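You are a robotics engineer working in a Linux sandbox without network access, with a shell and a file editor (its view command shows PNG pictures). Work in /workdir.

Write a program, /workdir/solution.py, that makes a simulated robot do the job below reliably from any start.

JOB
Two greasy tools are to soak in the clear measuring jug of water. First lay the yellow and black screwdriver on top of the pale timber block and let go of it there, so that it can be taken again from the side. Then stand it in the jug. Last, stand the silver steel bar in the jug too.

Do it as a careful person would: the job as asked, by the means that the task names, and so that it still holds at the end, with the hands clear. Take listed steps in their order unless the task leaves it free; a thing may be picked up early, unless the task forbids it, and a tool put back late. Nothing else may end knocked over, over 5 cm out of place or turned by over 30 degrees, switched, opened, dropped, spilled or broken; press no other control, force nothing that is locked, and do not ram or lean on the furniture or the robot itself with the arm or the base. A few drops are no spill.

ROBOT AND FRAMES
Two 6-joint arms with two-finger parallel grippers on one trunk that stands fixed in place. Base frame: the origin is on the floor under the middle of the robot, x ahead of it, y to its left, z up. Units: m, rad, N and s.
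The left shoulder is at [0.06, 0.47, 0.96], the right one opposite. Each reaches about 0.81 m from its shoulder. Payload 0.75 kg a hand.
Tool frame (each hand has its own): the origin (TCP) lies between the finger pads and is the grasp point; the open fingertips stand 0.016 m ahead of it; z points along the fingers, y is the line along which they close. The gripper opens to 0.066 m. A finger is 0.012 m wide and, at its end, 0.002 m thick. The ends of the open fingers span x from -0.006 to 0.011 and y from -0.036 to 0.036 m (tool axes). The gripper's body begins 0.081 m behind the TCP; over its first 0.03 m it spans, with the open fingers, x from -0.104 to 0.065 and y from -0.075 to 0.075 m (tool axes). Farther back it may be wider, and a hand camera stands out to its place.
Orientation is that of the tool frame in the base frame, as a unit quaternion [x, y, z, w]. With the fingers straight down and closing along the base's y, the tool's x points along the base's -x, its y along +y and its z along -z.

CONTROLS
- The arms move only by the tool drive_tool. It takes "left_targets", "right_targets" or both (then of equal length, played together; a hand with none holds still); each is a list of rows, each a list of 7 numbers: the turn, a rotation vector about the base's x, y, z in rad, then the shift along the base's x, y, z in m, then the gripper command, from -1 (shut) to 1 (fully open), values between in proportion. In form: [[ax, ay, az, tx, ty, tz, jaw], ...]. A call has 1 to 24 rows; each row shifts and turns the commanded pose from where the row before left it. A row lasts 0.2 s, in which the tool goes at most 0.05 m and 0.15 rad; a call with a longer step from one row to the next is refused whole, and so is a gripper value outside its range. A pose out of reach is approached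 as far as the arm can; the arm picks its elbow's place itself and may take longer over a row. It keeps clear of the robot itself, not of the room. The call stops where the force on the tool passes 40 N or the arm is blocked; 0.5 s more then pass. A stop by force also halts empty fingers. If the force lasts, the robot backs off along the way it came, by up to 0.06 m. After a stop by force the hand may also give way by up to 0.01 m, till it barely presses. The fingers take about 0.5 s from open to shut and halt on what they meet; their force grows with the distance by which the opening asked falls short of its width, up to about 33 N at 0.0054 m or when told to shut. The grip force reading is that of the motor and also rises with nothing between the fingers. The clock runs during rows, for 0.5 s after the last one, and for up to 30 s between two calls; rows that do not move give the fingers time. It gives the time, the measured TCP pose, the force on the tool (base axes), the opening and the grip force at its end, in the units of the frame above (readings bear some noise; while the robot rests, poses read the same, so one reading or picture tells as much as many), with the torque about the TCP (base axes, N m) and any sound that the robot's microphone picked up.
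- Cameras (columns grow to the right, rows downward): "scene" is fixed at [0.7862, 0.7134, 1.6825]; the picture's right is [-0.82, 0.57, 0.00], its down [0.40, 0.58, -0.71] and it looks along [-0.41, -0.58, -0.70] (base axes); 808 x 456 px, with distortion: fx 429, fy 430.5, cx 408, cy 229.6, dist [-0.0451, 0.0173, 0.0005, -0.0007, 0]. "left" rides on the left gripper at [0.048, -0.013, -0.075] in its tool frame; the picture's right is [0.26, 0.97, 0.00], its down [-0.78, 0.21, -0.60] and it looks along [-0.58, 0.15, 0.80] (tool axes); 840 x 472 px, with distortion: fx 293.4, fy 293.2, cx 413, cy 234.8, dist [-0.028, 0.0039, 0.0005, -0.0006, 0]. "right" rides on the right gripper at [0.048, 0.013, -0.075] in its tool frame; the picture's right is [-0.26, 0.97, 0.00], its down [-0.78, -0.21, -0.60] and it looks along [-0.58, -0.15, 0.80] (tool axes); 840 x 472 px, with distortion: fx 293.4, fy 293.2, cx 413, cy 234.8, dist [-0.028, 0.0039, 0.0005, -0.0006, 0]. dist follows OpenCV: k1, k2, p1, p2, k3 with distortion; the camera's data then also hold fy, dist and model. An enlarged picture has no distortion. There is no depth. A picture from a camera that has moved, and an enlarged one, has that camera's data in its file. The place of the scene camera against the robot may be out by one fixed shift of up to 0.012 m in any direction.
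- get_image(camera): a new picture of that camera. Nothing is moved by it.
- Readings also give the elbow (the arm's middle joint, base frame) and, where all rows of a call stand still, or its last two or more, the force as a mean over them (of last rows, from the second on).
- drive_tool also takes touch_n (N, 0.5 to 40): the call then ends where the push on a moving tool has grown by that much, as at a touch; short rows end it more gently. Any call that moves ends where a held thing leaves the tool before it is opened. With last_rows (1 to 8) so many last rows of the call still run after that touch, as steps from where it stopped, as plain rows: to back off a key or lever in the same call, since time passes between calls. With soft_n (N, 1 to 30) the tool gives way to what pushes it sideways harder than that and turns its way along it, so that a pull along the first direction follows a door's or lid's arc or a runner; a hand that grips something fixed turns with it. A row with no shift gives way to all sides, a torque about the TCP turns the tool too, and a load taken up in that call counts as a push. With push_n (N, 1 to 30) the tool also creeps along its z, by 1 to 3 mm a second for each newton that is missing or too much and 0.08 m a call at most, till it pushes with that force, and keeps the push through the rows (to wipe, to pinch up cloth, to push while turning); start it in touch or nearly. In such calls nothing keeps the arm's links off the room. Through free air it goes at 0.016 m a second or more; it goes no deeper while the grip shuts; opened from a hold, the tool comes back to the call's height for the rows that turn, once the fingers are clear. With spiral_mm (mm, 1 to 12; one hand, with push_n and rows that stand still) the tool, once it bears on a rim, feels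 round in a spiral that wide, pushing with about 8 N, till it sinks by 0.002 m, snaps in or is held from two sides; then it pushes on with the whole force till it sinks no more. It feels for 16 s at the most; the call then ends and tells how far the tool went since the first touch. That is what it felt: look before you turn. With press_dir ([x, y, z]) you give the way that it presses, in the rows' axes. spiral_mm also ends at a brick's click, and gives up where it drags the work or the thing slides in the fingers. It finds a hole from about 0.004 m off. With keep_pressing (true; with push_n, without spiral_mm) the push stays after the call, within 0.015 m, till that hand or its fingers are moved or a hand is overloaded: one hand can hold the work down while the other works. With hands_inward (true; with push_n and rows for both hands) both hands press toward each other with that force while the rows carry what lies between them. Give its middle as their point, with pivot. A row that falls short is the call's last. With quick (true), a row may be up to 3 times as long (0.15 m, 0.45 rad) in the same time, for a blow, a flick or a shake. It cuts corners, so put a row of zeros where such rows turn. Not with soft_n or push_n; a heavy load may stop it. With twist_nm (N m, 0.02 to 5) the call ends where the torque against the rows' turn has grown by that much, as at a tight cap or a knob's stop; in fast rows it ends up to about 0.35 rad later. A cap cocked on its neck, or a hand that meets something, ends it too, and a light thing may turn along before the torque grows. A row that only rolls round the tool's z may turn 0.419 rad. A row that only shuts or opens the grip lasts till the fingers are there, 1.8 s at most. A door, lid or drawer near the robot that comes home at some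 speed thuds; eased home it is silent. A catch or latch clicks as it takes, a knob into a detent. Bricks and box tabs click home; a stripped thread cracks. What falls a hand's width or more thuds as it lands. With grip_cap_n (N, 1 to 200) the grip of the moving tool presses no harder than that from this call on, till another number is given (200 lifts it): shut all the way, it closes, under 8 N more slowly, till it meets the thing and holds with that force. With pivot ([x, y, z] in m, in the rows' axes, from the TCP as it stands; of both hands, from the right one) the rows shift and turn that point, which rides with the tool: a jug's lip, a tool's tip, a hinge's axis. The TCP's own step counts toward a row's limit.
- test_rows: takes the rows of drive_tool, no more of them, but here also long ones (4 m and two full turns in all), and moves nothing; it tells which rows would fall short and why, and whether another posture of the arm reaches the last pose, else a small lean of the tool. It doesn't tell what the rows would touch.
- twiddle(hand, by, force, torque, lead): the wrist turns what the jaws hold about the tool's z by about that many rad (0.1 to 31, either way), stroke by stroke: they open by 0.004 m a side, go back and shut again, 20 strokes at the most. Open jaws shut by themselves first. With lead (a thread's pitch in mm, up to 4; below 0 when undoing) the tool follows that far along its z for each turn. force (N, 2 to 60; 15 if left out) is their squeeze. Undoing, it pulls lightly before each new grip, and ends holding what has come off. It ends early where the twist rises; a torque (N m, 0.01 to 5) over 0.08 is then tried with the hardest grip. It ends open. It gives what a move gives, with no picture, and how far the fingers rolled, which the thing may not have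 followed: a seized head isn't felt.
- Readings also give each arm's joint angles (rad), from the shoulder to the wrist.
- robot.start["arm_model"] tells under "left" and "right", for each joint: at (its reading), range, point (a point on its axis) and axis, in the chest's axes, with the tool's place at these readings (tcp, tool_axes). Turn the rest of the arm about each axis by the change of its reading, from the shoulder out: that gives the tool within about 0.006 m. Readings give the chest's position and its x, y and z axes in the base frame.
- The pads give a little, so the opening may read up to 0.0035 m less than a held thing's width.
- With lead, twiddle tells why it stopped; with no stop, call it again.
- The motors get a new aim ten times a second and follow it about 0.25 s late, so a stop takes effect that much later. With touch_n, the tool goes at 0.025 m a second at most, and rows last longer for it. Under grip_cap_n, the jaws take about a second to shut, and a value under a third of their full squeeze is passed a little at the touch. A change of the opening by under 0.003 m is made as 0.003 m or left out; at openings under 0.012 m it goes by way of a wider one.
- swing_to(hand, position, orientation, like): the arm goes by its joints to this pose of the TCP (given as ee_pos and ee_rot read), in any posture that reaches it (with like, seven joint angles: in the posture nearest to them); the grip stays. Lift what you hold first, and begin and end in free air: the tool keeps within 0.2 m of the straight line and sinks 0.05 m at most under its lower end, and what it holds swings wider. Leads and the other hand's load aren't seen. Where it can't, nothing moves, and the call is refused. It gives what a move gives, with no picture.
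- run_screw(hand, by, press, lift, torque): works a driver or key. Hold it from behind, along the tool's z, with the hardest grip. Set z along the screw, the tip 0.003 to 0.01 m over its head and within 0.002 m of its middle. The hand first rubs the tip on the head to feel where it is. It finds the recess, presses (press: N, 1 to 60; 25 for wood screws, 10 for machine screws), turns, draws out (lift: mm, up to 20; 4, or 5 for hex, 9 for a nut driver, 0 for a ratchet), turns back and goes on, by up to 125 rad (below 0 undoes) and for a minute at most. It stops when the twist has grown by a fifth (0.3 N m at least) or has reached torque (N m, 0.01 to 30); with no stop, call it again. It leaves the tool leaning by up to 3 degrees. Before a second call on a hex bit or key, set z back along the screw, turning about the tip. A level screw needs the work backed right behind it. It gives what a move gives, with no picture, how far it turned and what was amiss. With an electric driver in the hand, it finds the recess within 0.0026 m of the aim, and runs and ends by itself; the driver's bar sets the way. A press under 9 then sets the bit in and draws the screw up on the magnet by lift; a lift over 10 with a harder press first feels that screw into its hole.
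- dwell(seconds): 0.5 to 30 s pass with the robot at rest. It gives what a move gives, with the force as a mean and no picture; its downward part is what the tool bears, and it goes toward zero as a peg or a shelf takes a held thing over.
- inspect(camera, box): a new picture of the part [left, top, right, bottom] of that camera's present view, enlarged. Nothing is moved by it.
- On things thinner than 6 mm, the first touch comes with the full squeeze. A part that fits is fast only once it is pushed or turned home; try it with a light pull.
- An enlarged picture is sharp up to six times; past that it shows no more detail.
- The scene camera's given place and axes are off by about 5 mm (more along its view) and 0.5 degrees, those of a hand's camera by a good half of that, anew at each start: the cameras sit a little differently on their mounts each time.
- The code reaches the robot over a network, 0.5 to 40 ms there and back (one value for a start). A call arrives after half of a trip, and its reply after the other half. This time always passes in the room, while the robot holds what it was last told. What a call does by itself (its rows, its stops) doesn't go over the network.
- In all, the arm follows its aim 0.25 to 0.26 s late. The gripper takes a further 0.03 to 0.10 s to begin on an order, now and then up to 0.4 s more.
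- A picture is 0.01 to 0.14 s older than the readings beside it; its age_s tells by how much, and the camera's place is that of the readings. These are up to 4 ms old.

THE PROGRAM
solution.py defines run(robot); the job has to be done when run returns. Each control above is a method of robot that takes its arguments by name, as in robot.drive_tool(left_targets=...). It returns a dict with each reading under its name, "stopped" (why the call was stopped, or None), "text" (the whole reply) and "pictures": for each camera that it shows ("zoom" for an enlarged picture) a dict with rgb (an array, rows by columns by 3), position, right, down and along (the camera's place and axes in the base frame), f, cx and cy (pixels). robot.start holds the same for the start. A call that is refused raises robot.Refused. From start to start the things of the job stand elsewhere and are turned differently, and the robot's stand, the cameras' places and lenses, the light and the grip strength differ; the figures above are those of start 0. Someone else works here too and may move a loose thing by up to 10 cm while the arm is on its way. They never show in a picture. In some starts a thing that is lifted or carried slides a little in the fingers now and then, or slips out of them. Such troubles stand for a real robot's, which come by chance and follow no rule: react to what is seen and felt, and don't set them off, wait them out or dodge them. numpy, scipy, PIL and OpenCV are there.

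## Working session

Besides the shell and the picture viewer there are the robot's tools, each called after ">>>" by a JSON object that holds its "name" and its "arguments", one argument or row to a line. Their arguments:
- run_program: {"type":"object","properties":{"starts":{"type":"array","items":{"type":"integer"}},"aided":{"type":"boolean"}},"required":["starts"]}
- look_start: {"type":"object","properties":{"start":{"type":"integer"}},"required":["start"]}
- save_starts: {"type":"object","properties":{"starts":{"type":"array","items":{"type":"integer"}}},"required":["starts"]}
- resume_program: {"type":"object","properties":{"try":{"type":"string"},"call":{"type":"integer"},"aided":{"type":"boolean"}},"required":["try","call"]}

Start 0 reads:
clock: 0.0
left_ee_pos: [0.2983, 0.1921, 1.1924]
left_ee_rot: [0.001, 1.0, 0.004, -0.003]
left_ft_force: [0.1, 0.9, -1.3]
left_moment: [0.06, -0.03, 0.02]
left_opening: 0.0661
left_gripper_force: 0.2
left_joint angles: [0.862, 0.155, 0.0, 0.911, -0.002, 2.084, 0.86]
left_elbow: [0.128, 0.3901, 1.2471]
right_ee_pos: [0.3008, -0.47, 1.1584]
right_ee_rot: [0.002, 1.0, 0.0, -0.003]
right_ft_force: [0.0, -0.4, 0.7]
right_moment: [0.03, 0.05, 0.04]
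right_opening: 0.0661
right_gripper_force: 0.2
right_joint angles: [0.0, -0.335, 0.0, 1.583, 0.0, 1.901, 0.002]
right_elbow: [0.0172, -0.4701, 1.263]
chest position: [-0.0001, 0.0001, 0.96]
chest axes: [[1.0, 0.0, 0.0], [0.0, 1.0, 0.0], [0.0, 0.0, 1.0]]
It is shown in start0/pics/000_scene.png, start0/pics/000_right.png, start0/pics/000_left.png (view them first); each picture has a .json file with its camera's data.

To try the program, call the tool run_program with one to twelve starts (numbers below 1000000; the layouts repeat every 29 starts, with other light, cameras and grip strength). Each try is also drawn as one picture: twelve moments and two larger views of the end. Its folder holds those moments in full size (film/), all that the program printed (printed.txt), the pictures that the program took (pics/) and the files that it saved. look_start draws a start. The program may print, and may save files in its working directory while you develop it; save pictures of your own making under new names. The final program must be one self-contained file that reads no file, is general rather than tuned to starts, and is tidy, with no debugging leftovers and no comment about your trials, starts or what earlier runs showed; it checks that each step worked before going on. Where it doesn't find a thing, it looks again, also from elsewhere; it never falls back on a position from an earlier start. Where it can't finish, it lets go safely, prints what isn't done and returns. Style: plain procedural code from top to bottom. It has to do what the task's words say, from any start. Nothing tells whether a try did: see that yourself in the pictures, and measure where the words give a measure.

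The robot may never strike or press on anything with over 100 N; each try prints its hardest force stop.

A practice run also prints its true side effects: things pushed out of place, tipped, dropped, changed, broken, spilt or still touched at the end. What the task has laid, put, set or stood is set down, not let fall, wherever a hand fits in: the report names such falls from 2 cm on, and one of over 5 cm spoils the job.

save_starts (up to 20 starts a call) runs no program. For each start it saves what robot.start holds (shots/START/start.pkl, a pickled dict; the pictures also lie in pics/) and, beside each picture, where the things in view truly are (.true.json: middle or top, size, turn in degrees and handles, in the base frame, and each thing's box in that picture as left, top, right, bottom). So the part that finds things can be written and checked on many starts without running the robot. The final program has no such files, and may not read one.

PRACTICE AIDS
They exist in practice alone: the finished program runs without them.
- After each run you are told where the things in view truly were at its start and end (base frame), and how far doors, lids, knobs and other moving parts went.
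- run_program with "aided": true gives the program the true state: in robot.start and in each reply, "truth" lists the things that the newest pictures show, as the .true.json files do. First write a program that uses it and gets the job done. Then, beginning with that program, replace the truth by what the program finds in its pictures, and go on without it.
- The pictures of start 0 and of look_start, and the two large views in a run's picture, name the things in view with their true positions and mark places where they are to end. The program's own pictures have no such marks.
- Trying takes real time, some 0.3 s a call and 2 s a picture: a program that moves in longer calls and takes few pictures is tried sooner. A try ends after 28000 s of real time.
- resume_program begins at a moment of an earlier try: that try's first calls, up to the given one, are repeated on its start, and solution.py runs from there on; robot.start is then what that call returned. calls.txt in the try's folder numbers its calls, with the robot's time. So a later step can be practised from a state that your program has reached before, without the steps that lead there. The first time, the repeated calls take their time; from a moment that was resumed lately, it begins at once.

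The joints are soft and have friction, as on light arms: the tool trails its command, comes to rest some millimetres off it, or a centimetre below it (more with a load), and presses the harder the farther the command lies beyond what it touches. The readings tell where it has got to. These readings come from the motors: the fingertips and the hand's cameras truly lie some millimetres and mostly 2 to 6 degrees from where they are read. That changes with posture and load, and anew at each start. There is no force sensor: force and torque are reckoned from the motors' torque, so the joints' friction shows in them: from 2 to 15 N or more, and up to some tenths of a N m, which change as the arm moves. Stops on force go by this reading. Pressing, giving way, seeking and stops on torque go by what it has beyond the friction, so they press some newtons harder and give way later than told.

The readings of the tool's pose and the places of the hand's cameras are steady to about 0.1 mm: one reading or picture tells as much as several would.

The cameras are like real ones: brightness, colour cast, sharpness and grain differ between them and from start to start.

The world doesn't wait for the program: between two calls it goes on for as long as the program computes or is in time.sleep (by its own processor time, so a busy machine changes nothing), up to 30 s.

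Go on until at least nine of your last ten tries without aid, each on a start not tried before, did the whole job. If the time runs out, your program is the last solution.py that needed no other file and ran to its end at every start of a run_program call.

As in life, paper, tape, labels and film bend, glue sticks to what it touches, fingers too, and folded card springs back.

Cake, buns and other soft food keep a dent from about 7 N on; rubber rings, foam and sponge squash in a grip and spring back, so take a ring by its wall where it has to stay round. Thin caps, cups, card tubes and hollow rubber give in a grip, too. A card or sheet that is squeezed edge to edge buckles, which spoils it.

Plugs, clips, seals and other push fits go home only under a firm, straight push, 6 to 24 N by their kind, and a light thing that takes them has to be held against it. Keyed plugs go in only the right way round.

```bash
cd /workdir; ls -laR . | head -60; cat start0/pics/*.json; nproc; python3 -V
```

```text
.:
total 16
drwxr-xr-x  4 agent agent 4096 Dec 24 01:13 .
drwxr-xr-x 22 root  root  4096 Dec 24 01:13 ..
drwxr-xr-x  2 agent agent 4096 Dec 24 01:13 pics
drwxr-xr-x  3 agent agent 4096 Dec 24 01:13 start0

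./pics:
total 8
drwxr-xr-x 2 agent agent 4096 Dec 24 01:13 .
drwxr-xr-x 4 agent agent 4096 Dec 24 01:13 ..

./start0:
total 12
drwxr-xr-x 3 agent agent 4096 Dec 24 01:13 .
drwxr-xr-x 4 agent agent 4096 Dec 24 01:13 ..
drwxr-xr-x 2 agent agent 4096 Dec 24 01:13 pics

./start0/pics:
total 1644
drwxr-xr-x 2 agent agent   4096 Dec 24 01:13 .
drwxr-xr-x 3 agent agent   4096 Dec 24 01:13 ..
-rw-r--r-- 1 agent agent    272 Jan  1  1970 000_left.json
-rw-r--r-- 1 agent agent 586257 Jan  1  1970 000_left.png
-rw-r--r-- 1 agent agent    278 Jan  1  1970 000_right.json
-rw-r--r-- 1 agent agent 567718 Jan  1  1970 000_right.png
-rw-r--r-- 1 agent agent    276 Jan  1  1970 000_scene.json
-rw-r--r-- 1 agent agent 500958 Jan  1  1970 000_scene.png
{"position": [0.25, 0.1786, 1.2665], "right": [-0.2561, 0.9666, 0.0106], "down": [0.7785, 0.1997, 0.595], "along": [0.573, 0.1606, -0.8037], "f": 293.4, "cx": 413.0, "cy": 234.8, "fy": 293.2, "dist": [-0.028, 0.0039, 0.0005, -0.0006, 0], "model": "radial", "age_s": 0.118}{"position": [0.2536, -0.4573, 1.2326], "right": [0.2576, 0.9662, 0.0012], "down": [0.7787, -0.2083, 0.5918], "along": [0.5721, -0.1515, -0.8061], "f": 293.4, "cx": 413.0, "cy": 234.8, "fy": 293.2, "dist": [-0.028, 0.0039, 0.0005, -0.0006, 0], "model": "radial", "age_s": 0.118}{"position": [0.7862, 0.7134, 1.6825], "right": [-0.8185, 0.5746, 0.0], "down": [0.4043, 0.5759, -0.7105], "along": [-0.4083, -0.5815, -0.7037], "f": 429.0, "cx": 408.0, "cy": 229.6, "fy": 430.5, "dist": [-0.0451, 0.0173, 0.0005, -0.0007, 0], "model": "radial", "age_s": 0.12}2
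Python 3.13.15
```

View /workdir/start0/pics/000_scene.png

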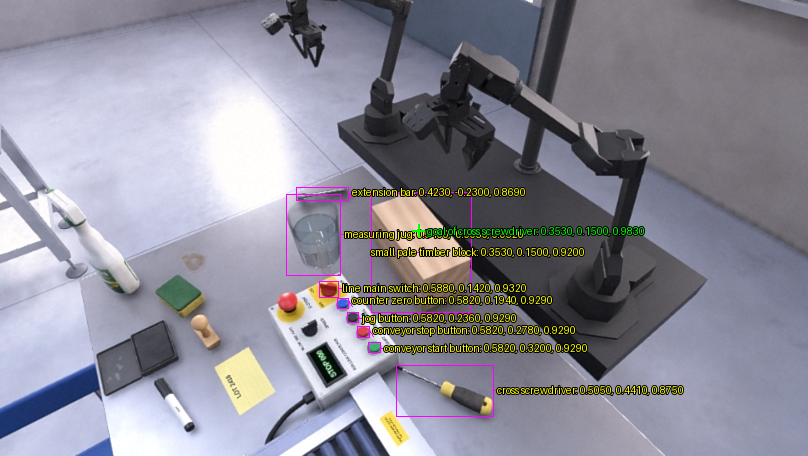

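View /workdir/start0/pics/000_right.png

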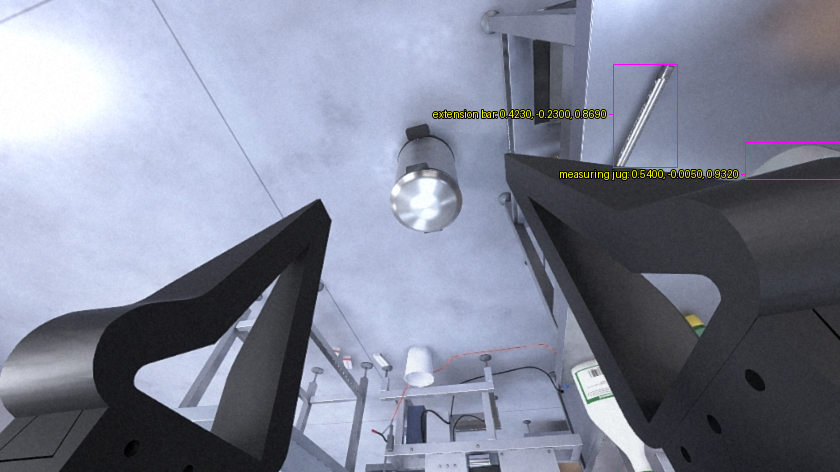

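View /workdir/start0/pics/000_left.png

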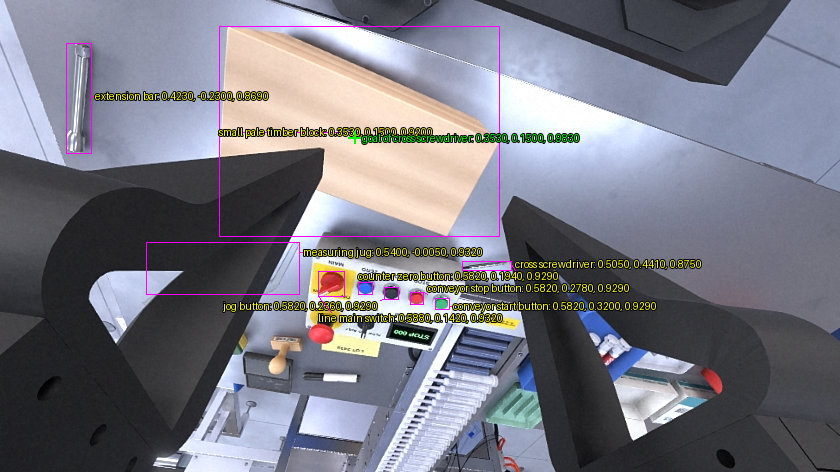

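>>> {"name": "save_starts", "arguments": {
  "starts": [0,1,2,3,4,5,6,7,8,9,10,11,12,13,14,15,16,17,18,19]
}}

```text
shots/0: start.pkl, pics/000_scene.true.json, pics/000_right.true.json, pics/000_left.true.json
shots/1: start.pkl, pics/000_scene.true.json, pics/000_right.true.json, pics/000_left.true.json
shots/2: start.pkl, pics/000_scene.true.json, pics/000_right.true.json, pics/000_left.true.json
shots/3: start.pkl, pics/000_scene.true.json, pics/000_right.true.json, pics/000_left.true.json
shots/4: start.pkl, pics/000_scene.true.json, pics/000_right.true.json, pics/000_left.true.json
shots/5: start.pkl, pics/000_scene.true.json, pics/000_right.true.json, pics/000_left.true.json
shots/6: start.pkl, pics/000_scene.true.json, pics/000_right.true.json, pics/000_left.true.json
shots/7: start.pkl, pics/000_scene.true.json, pics/000_right.true.json, pics/000_left.true.json
shots/8: start.pkl, pics/000_scene.true.json, pics/000_right.true.json, pics/000_left.true.json
shots/9: start.pkl, pics/000_scene.true.json, pics/000_right.true.json, pics/000_left.true.json
shots/10: start.pkl, pics/000_scene.true.json, pics/000_right.true.json, pics/000_left.true.json
shots/11: start.pkl, pics/000_scene.true.json, pics/000_right.true.json, pics/000_left.true.json
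shots/12: start.pkl, pics/000_scene.true.json, pics/000_right.true.json, pics/000_left.true.json
shots/13: start.pkl, pics/000_scene.true.json, pics/000_right.true.json, pics/000_left.true.json
shots/14: start.pkl, pics/000_scene.true.json, pics/000_right.true.json, pics/000_left.true.json
shots/15: start.pkl, pics/000_scene.true.json, pics/000_right.true.json, pics/000_left.true.json
shots/16: start.pkl, pics/000_scene.true.json, pics/000_right.true.json, pics/000_left.true.json
shots/17: start.pkl, pics/000_scene.true.json, pics/000_right.true.json, pics/000_left.true.json
shots/18: start.pkl, pics/000_scene.true.json, pics/000_right.true.json, pics/000_left.true.json
shots/19: start.pkl, pics/000_scene.true.json, pics/000_right.true.json, pics/000_left.true.json
```

```bash
cd /workdir; ls -la shots/0 shots/0/pics; cat shots/0/pics/000_scene.true.json; python3 -c "
import pickle,pprint
s=pickle.load(open('shots/0/start.pkl','rb'))
for k,v in s.items():
    if k=='pictures':
        for c,p in v.items():
            print(c,{a:(b.shape if a=='rgb' else b) for a,b in p.items()})
    else: print(k, repr(v))
"; pip list 2>/dev/null
```

```text
shots/0:
total 3420
drwxr-xr-x  3 agent agent    4096 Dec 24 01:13 .
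drwxr-xr-x 22 agent agent    4096 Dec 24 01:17 ..
drwxr-xr-x  2 agent agent    4096 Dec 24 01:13 pics
-rw-r--r--  1 agent agent 3489198 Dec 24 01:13 start.pkl

shots/0/pics:
total 1700
drwxr-xr-x 2 agent agent   4096 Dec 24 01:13 .
drwxr-xr-x 3 agent agent   4096 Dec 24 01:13 ..
-rw-r--r-- 1 agent agent    272 Jan  1  1970 000_left.json
-rw-r--r-- 1 agent agent 595345 Jan  1  1970 000_left.png
-rw-r--r-- 1 agent agent   1893 Jan  1  1970 000_left.true.json
-rw-r--r-- 1 agent agent    278 Jan  1  1970 000_right.json
-rw-r--r-- 1 agent agent 602164 Jan  1  1970 000_right.png
-rw-r--r-- 1 agent agent   1693 Jan  1  1970 000_right.true.json
-rw-r--r-- 1 agent agent    276 Jan  1  1970 000_scene.json
-rw-r--r-- 1 agent agent 500327 Jan  1  1970 000_scene.png
-rw-r--r-- 1 agent agent   1897 Jan  1  1970 000_scene.true.json
{"time_s": 0.0, "things": [{"name": "cross screwdriver", "centre": [0.505, 0.441, 0.875], "size": [0.204, 0.034, 0.031], "yaw": -62.0, "tilt": 0, "foot_top_z": [0.86, 0.891], "handles": [[0.478, 0.491, 0.875]], "box": [396, 365, 493, 416]}, {"name": "small pale timber block", "centre": [0.353, 0.15, 0.92], "size": [0.26, 0.12, 0.12], "yaw": -97.0, "tilt": 0, "foot_top_z": [0.86, 0.98], "box": [371, 192, 471, 312]}, {"name": "measuring jug", "centre": [0.54, -0.005, 0.932], "size": [0.173, 0.12, 0.145], "yaw": 74.0, "tilt": 0, "foot_top_z": [0.86, 1.005], "handles": [[0.561, 0.073, 0.94]], "box": [286, 194, 340, 275]}, {"name": "extension bar", "centre": [0.423, -0.23, 0.869], "size": [0.15, 0.018, 0.019], "yaw": 161.0, "tilt": 0, "foot_top_z": [0.86, 0.879], "box": [296, 187, 348, 200]}, {"name": "counter zero button", "centre": [0.582, 0.194, 0.929], "handles": [[0.582, 0.194, 0.935]], "moves": "slides", "axis": [0.0, 0.0, -1.0], "now": -0.0, "shut_open": [0.0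, 0.004], "box": [337, 298, 348, 308]}, {"name": "jog button", "centre": [0.582, 0.236, 0.929], "handles": [[0.582, 0.236, 0.935]], "moves": "slides", "axis": [0.0, 0.0, -1.0], "now": -0.0, "shut_open": [0.0, 0.004], "box": [347, 312, 358, 322]}, {"name": "line main switch", "centre": [0.588, 0.142, 0.932], "handles": [[0.588, 0.142, 0.94]], "moves": "turns", "axis": [0.0, 0.0, -1.0], "pivot": [0.588, 0.142, 0.922], "now": 90.0, "shut_open": [0.0, 90.0], "box": [319, 281, 338, 297]}, {"name": "conveyor stop button", "centre": [0.582, 0.278, 0.929], "handles": [[0.582, 0.278, 0.935]], "moves": "slides", "axis": [0.0, 0.0, -1.0], "now": -0.0, "shut_open": [0.0, 0.004], "box": [357, 326, 369, 337]}, {"name": "conveyor start button", "centre": [0.582, 0.32, 0.929], "handles": [[0.582, 0.32, 0.935]], "moves": "slides", "axis": [0.0, 0.0, -1.0], "now": -0.0, "shut_open": [0.0, 0.004], "box": [368, 342, 380, 352]}]}stopped None
text 'clock: 0.0\nleft_ee_pos: [0.2983, 0.1921, 1.1924]\nleft_ee_rot: [0.001, 1.0, 0.004, -0.003]\nleft_ft_force: [0.1, 0.9, -1.3]\nleft_moment: [0.06, -0.03, 0.02]\nleft_opening: 0.0661\nleft_gripper_force: 0.2\nleft_joint angles: [0.862, 0.155, 0.0, 0.911, -0.002, 2.084, 0.86]\nleft_elbow: [0.128, 0.3901, 1.2471]\nright_ee_pos: [0.3008, -0.47, 1.1584]\nright_ee_rot: [0.002, 1.0, 0.0, -0.003]\nright_ft_force: [0.0, -0.4, 0.7]\nright_moment: [0.03, 0.05, 0.04]\nright_opening: 0.0661\nright_gripper_force: 0.2\nright_joint angles: [0.0, -0.335, 0.0, 1.583, 0.0, 1.901, 0.002]\nright_elbow: [0.0172, -0.4701, 1.263]\nchest position: [-0.0001, 0.0001, 0.96]\nchest axes: [[1.0, 0.0, 0.0], [0.0, 1.0, 0.0], [0.0, 0.0, 1.0]]'
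clock 0.0
left_ee_pos [0.2983, 0.1921, 1.1924]
left_ee_rot [0.001, 1.0, 0.004, -0.003]
left_ft_force [0.1, 0.9, -1.3]
left_moment [0.06, -0.03, 0.02]
left_opening 0.0661
left_gripper_force 0.2
left_joint angles [0.862, 0.155, 0.0, 0.911, -0.002, 2.084, 0.86]
left_elbow [0.128, 0.3901, 1.2471]
right_ee_pos [0.3008, -0.47, 1.1584]
right_ee_rot [0.002, 1.0, 0.0, -0.003]
right_ft_force [0.0, -0.4, 0.7]
right_moment [0.03, 0.05, 0.04]
right_opening 0.0661
right_gripper_force 0.2
right_joint angles [0.0, -0.335, 0.0, 1.583, 0.0, 1.901, 0.002]
right_elbow [0.0172, -0.4701, 1.263]
chest position [-0.0001, 0.0001, 0.96]
chest axes [[1.0, 0.0, 0.0], [0.0, 1.0, 0.0], [0.0, 0.0, 1.0]]
scene {'position': array([0.7862, 0.7134, 1.6825]), 'right': array([-0.8185,  0.5746,  0.    ]), 'down': array([ 0.4043,  0.5759, -0.7105]), 'along': array([-0.4083, -0.5815, -0.7037]), 'f': 429.0, 'cx': 408.0, 'cy': 229.6, 'fy': 430.5, 'dist': array([-0.0451,  0.0173,  0.0005, -0.0007,  0.    ]), 'model': 'radial', 'age_s': 0.12, 'rgb': (456, 808, 3)}
right {'position': array([ 0.2536, -0.4573,  1.2326]), 'right': array([0.2576, 0.9662, 0.0012]), 'down': array([ 0.7787, -0.2083,  0.5918]), 'along': array([ 0.5721, -0.1515, -0.8061]), 'f': 293.4, 'cx': 413.0, 'cy': 234.8, 'fy': 293.2, 'dist': array([-0.028 ,  0.0039,  0.0005, -0.0006,  0.    ]), 'model': 'radial', 'age_s': 0.118, 'rgb': (472, 840, 3)}
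left {'position': array([0.25  , 0.1786, 1.2665]), 'right': array([-0.2561,  0.9666,  0.0106]), 'down': array([0.7785, 0.1997, 0.595 ]), 'along': array([ 0.573 ,  0.1606, -0.8037]), 'f': 293.4, 'cx': 413.0, 'cy': 234.8, 'fy': 293.2, 'dist': array([-0.028 ,  0.0039,  0.0005, -0.0006,  0.    ]), 'model': 'radial', 'age_s': 0.118, 'rgb': (472, 840, 3)}
arm_model {'left': {'at': [0.86272, 0.15533, 0.0, 0.91159, -0.00105, 2.08462, 0.86045], 'range': [[-3.05433, 3.05433], [-1.81514, 1.22173], [0.0, 0.0], [0.03491, 3.10669], [-3.05433, 3.05433], [-1.8326, 2.19911], [-3.05433, 3.05433]], 'point': [[0.06, 0.47, -0.048], [0.06, 0.47, 0.0], [0.06, 0.47, 0.0], [0.1284, 0.3901, 0.2872], [0.2424, 0.257, 0.3837], [0.2993, 0.1905, 0.432], [0.2987, 0.1914, 0.3273]], 'axis': [[0.0, 0.0, -1.0], [0.7596, 0.6504, 0.0], [0.0, 0.0, 0.0], [0.7596, 0.6504, 0.0], [-0.5695, 0.6652, -0.4828], [0.7593, 0.6508, 0.0009], [0.0058, -0.0081, 1.0]], 'slides': [False, False, False, False, False, False, False], 'tcp': [0.2982, 0.1921, 0.2323], 'tool_axes': [[-1.0, 0.001, 0.005], [0.001, 1.0, 0.0081], [-0.005, 0.0081, -1.0]]}, 'right': {'at': [-0.00035, -0.33545, 0.0, 1.58354, 0.00087, 1.90014, 0.00227], 'range': [[-3.05433, 3.05433], [-1.81514, 1.22173], [0.0, 0.0], [0.03491, 3.10669], [-3.05433, 3.05433], [-1.8326, 2.19911], [-3.05433, 3.05433]], 'point': [[0.06, -0.47, -0.0481], [0.06, -0.47, 0.0], [0.06, -0.47, 0.0], [0.0175, -0.47, 0.3029], [0.2071, -0.47, 0.3663], [0.302, -0.4701, 0.398], [0.3013, -0.47, 0.2933]], 'axis': [[0.0, 0.0, 1.0], [0.0003, 1.0, 0.0], [0.0, 0.0, 0.0], [0.0003, 1.0, 0.0], [0.9484, -0.0003, 0.3172], [0.0, 1.0, 0.0008], [-0.0065, 0.0008, -1.0]], 'slides': [False, False, False, False, False, False, False], 'tcp': [0.3007, -0.4699, 0.1983], 'tool_axes': [[-1.0, 0.003, 0.0057], [0.003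, 1.0, 0.0008], [-0.0057, 0.0008, -1.0]]}}
```

```bash
cd /workdir; python3 -c "
from PIL import Image
for k in range(0,20,6):
    W=Image.new('RGB',(808*2,456*3))
    for i in range(k,min(20,k+6)):
        W.paste(Image.open(f'shots/{i}/pics/000_scene.png'),(((i-k)%2)*808,((i-k)//2)*456))
    W.save(f'pics/m{k}.png')
"
```

```text
(no output)
```

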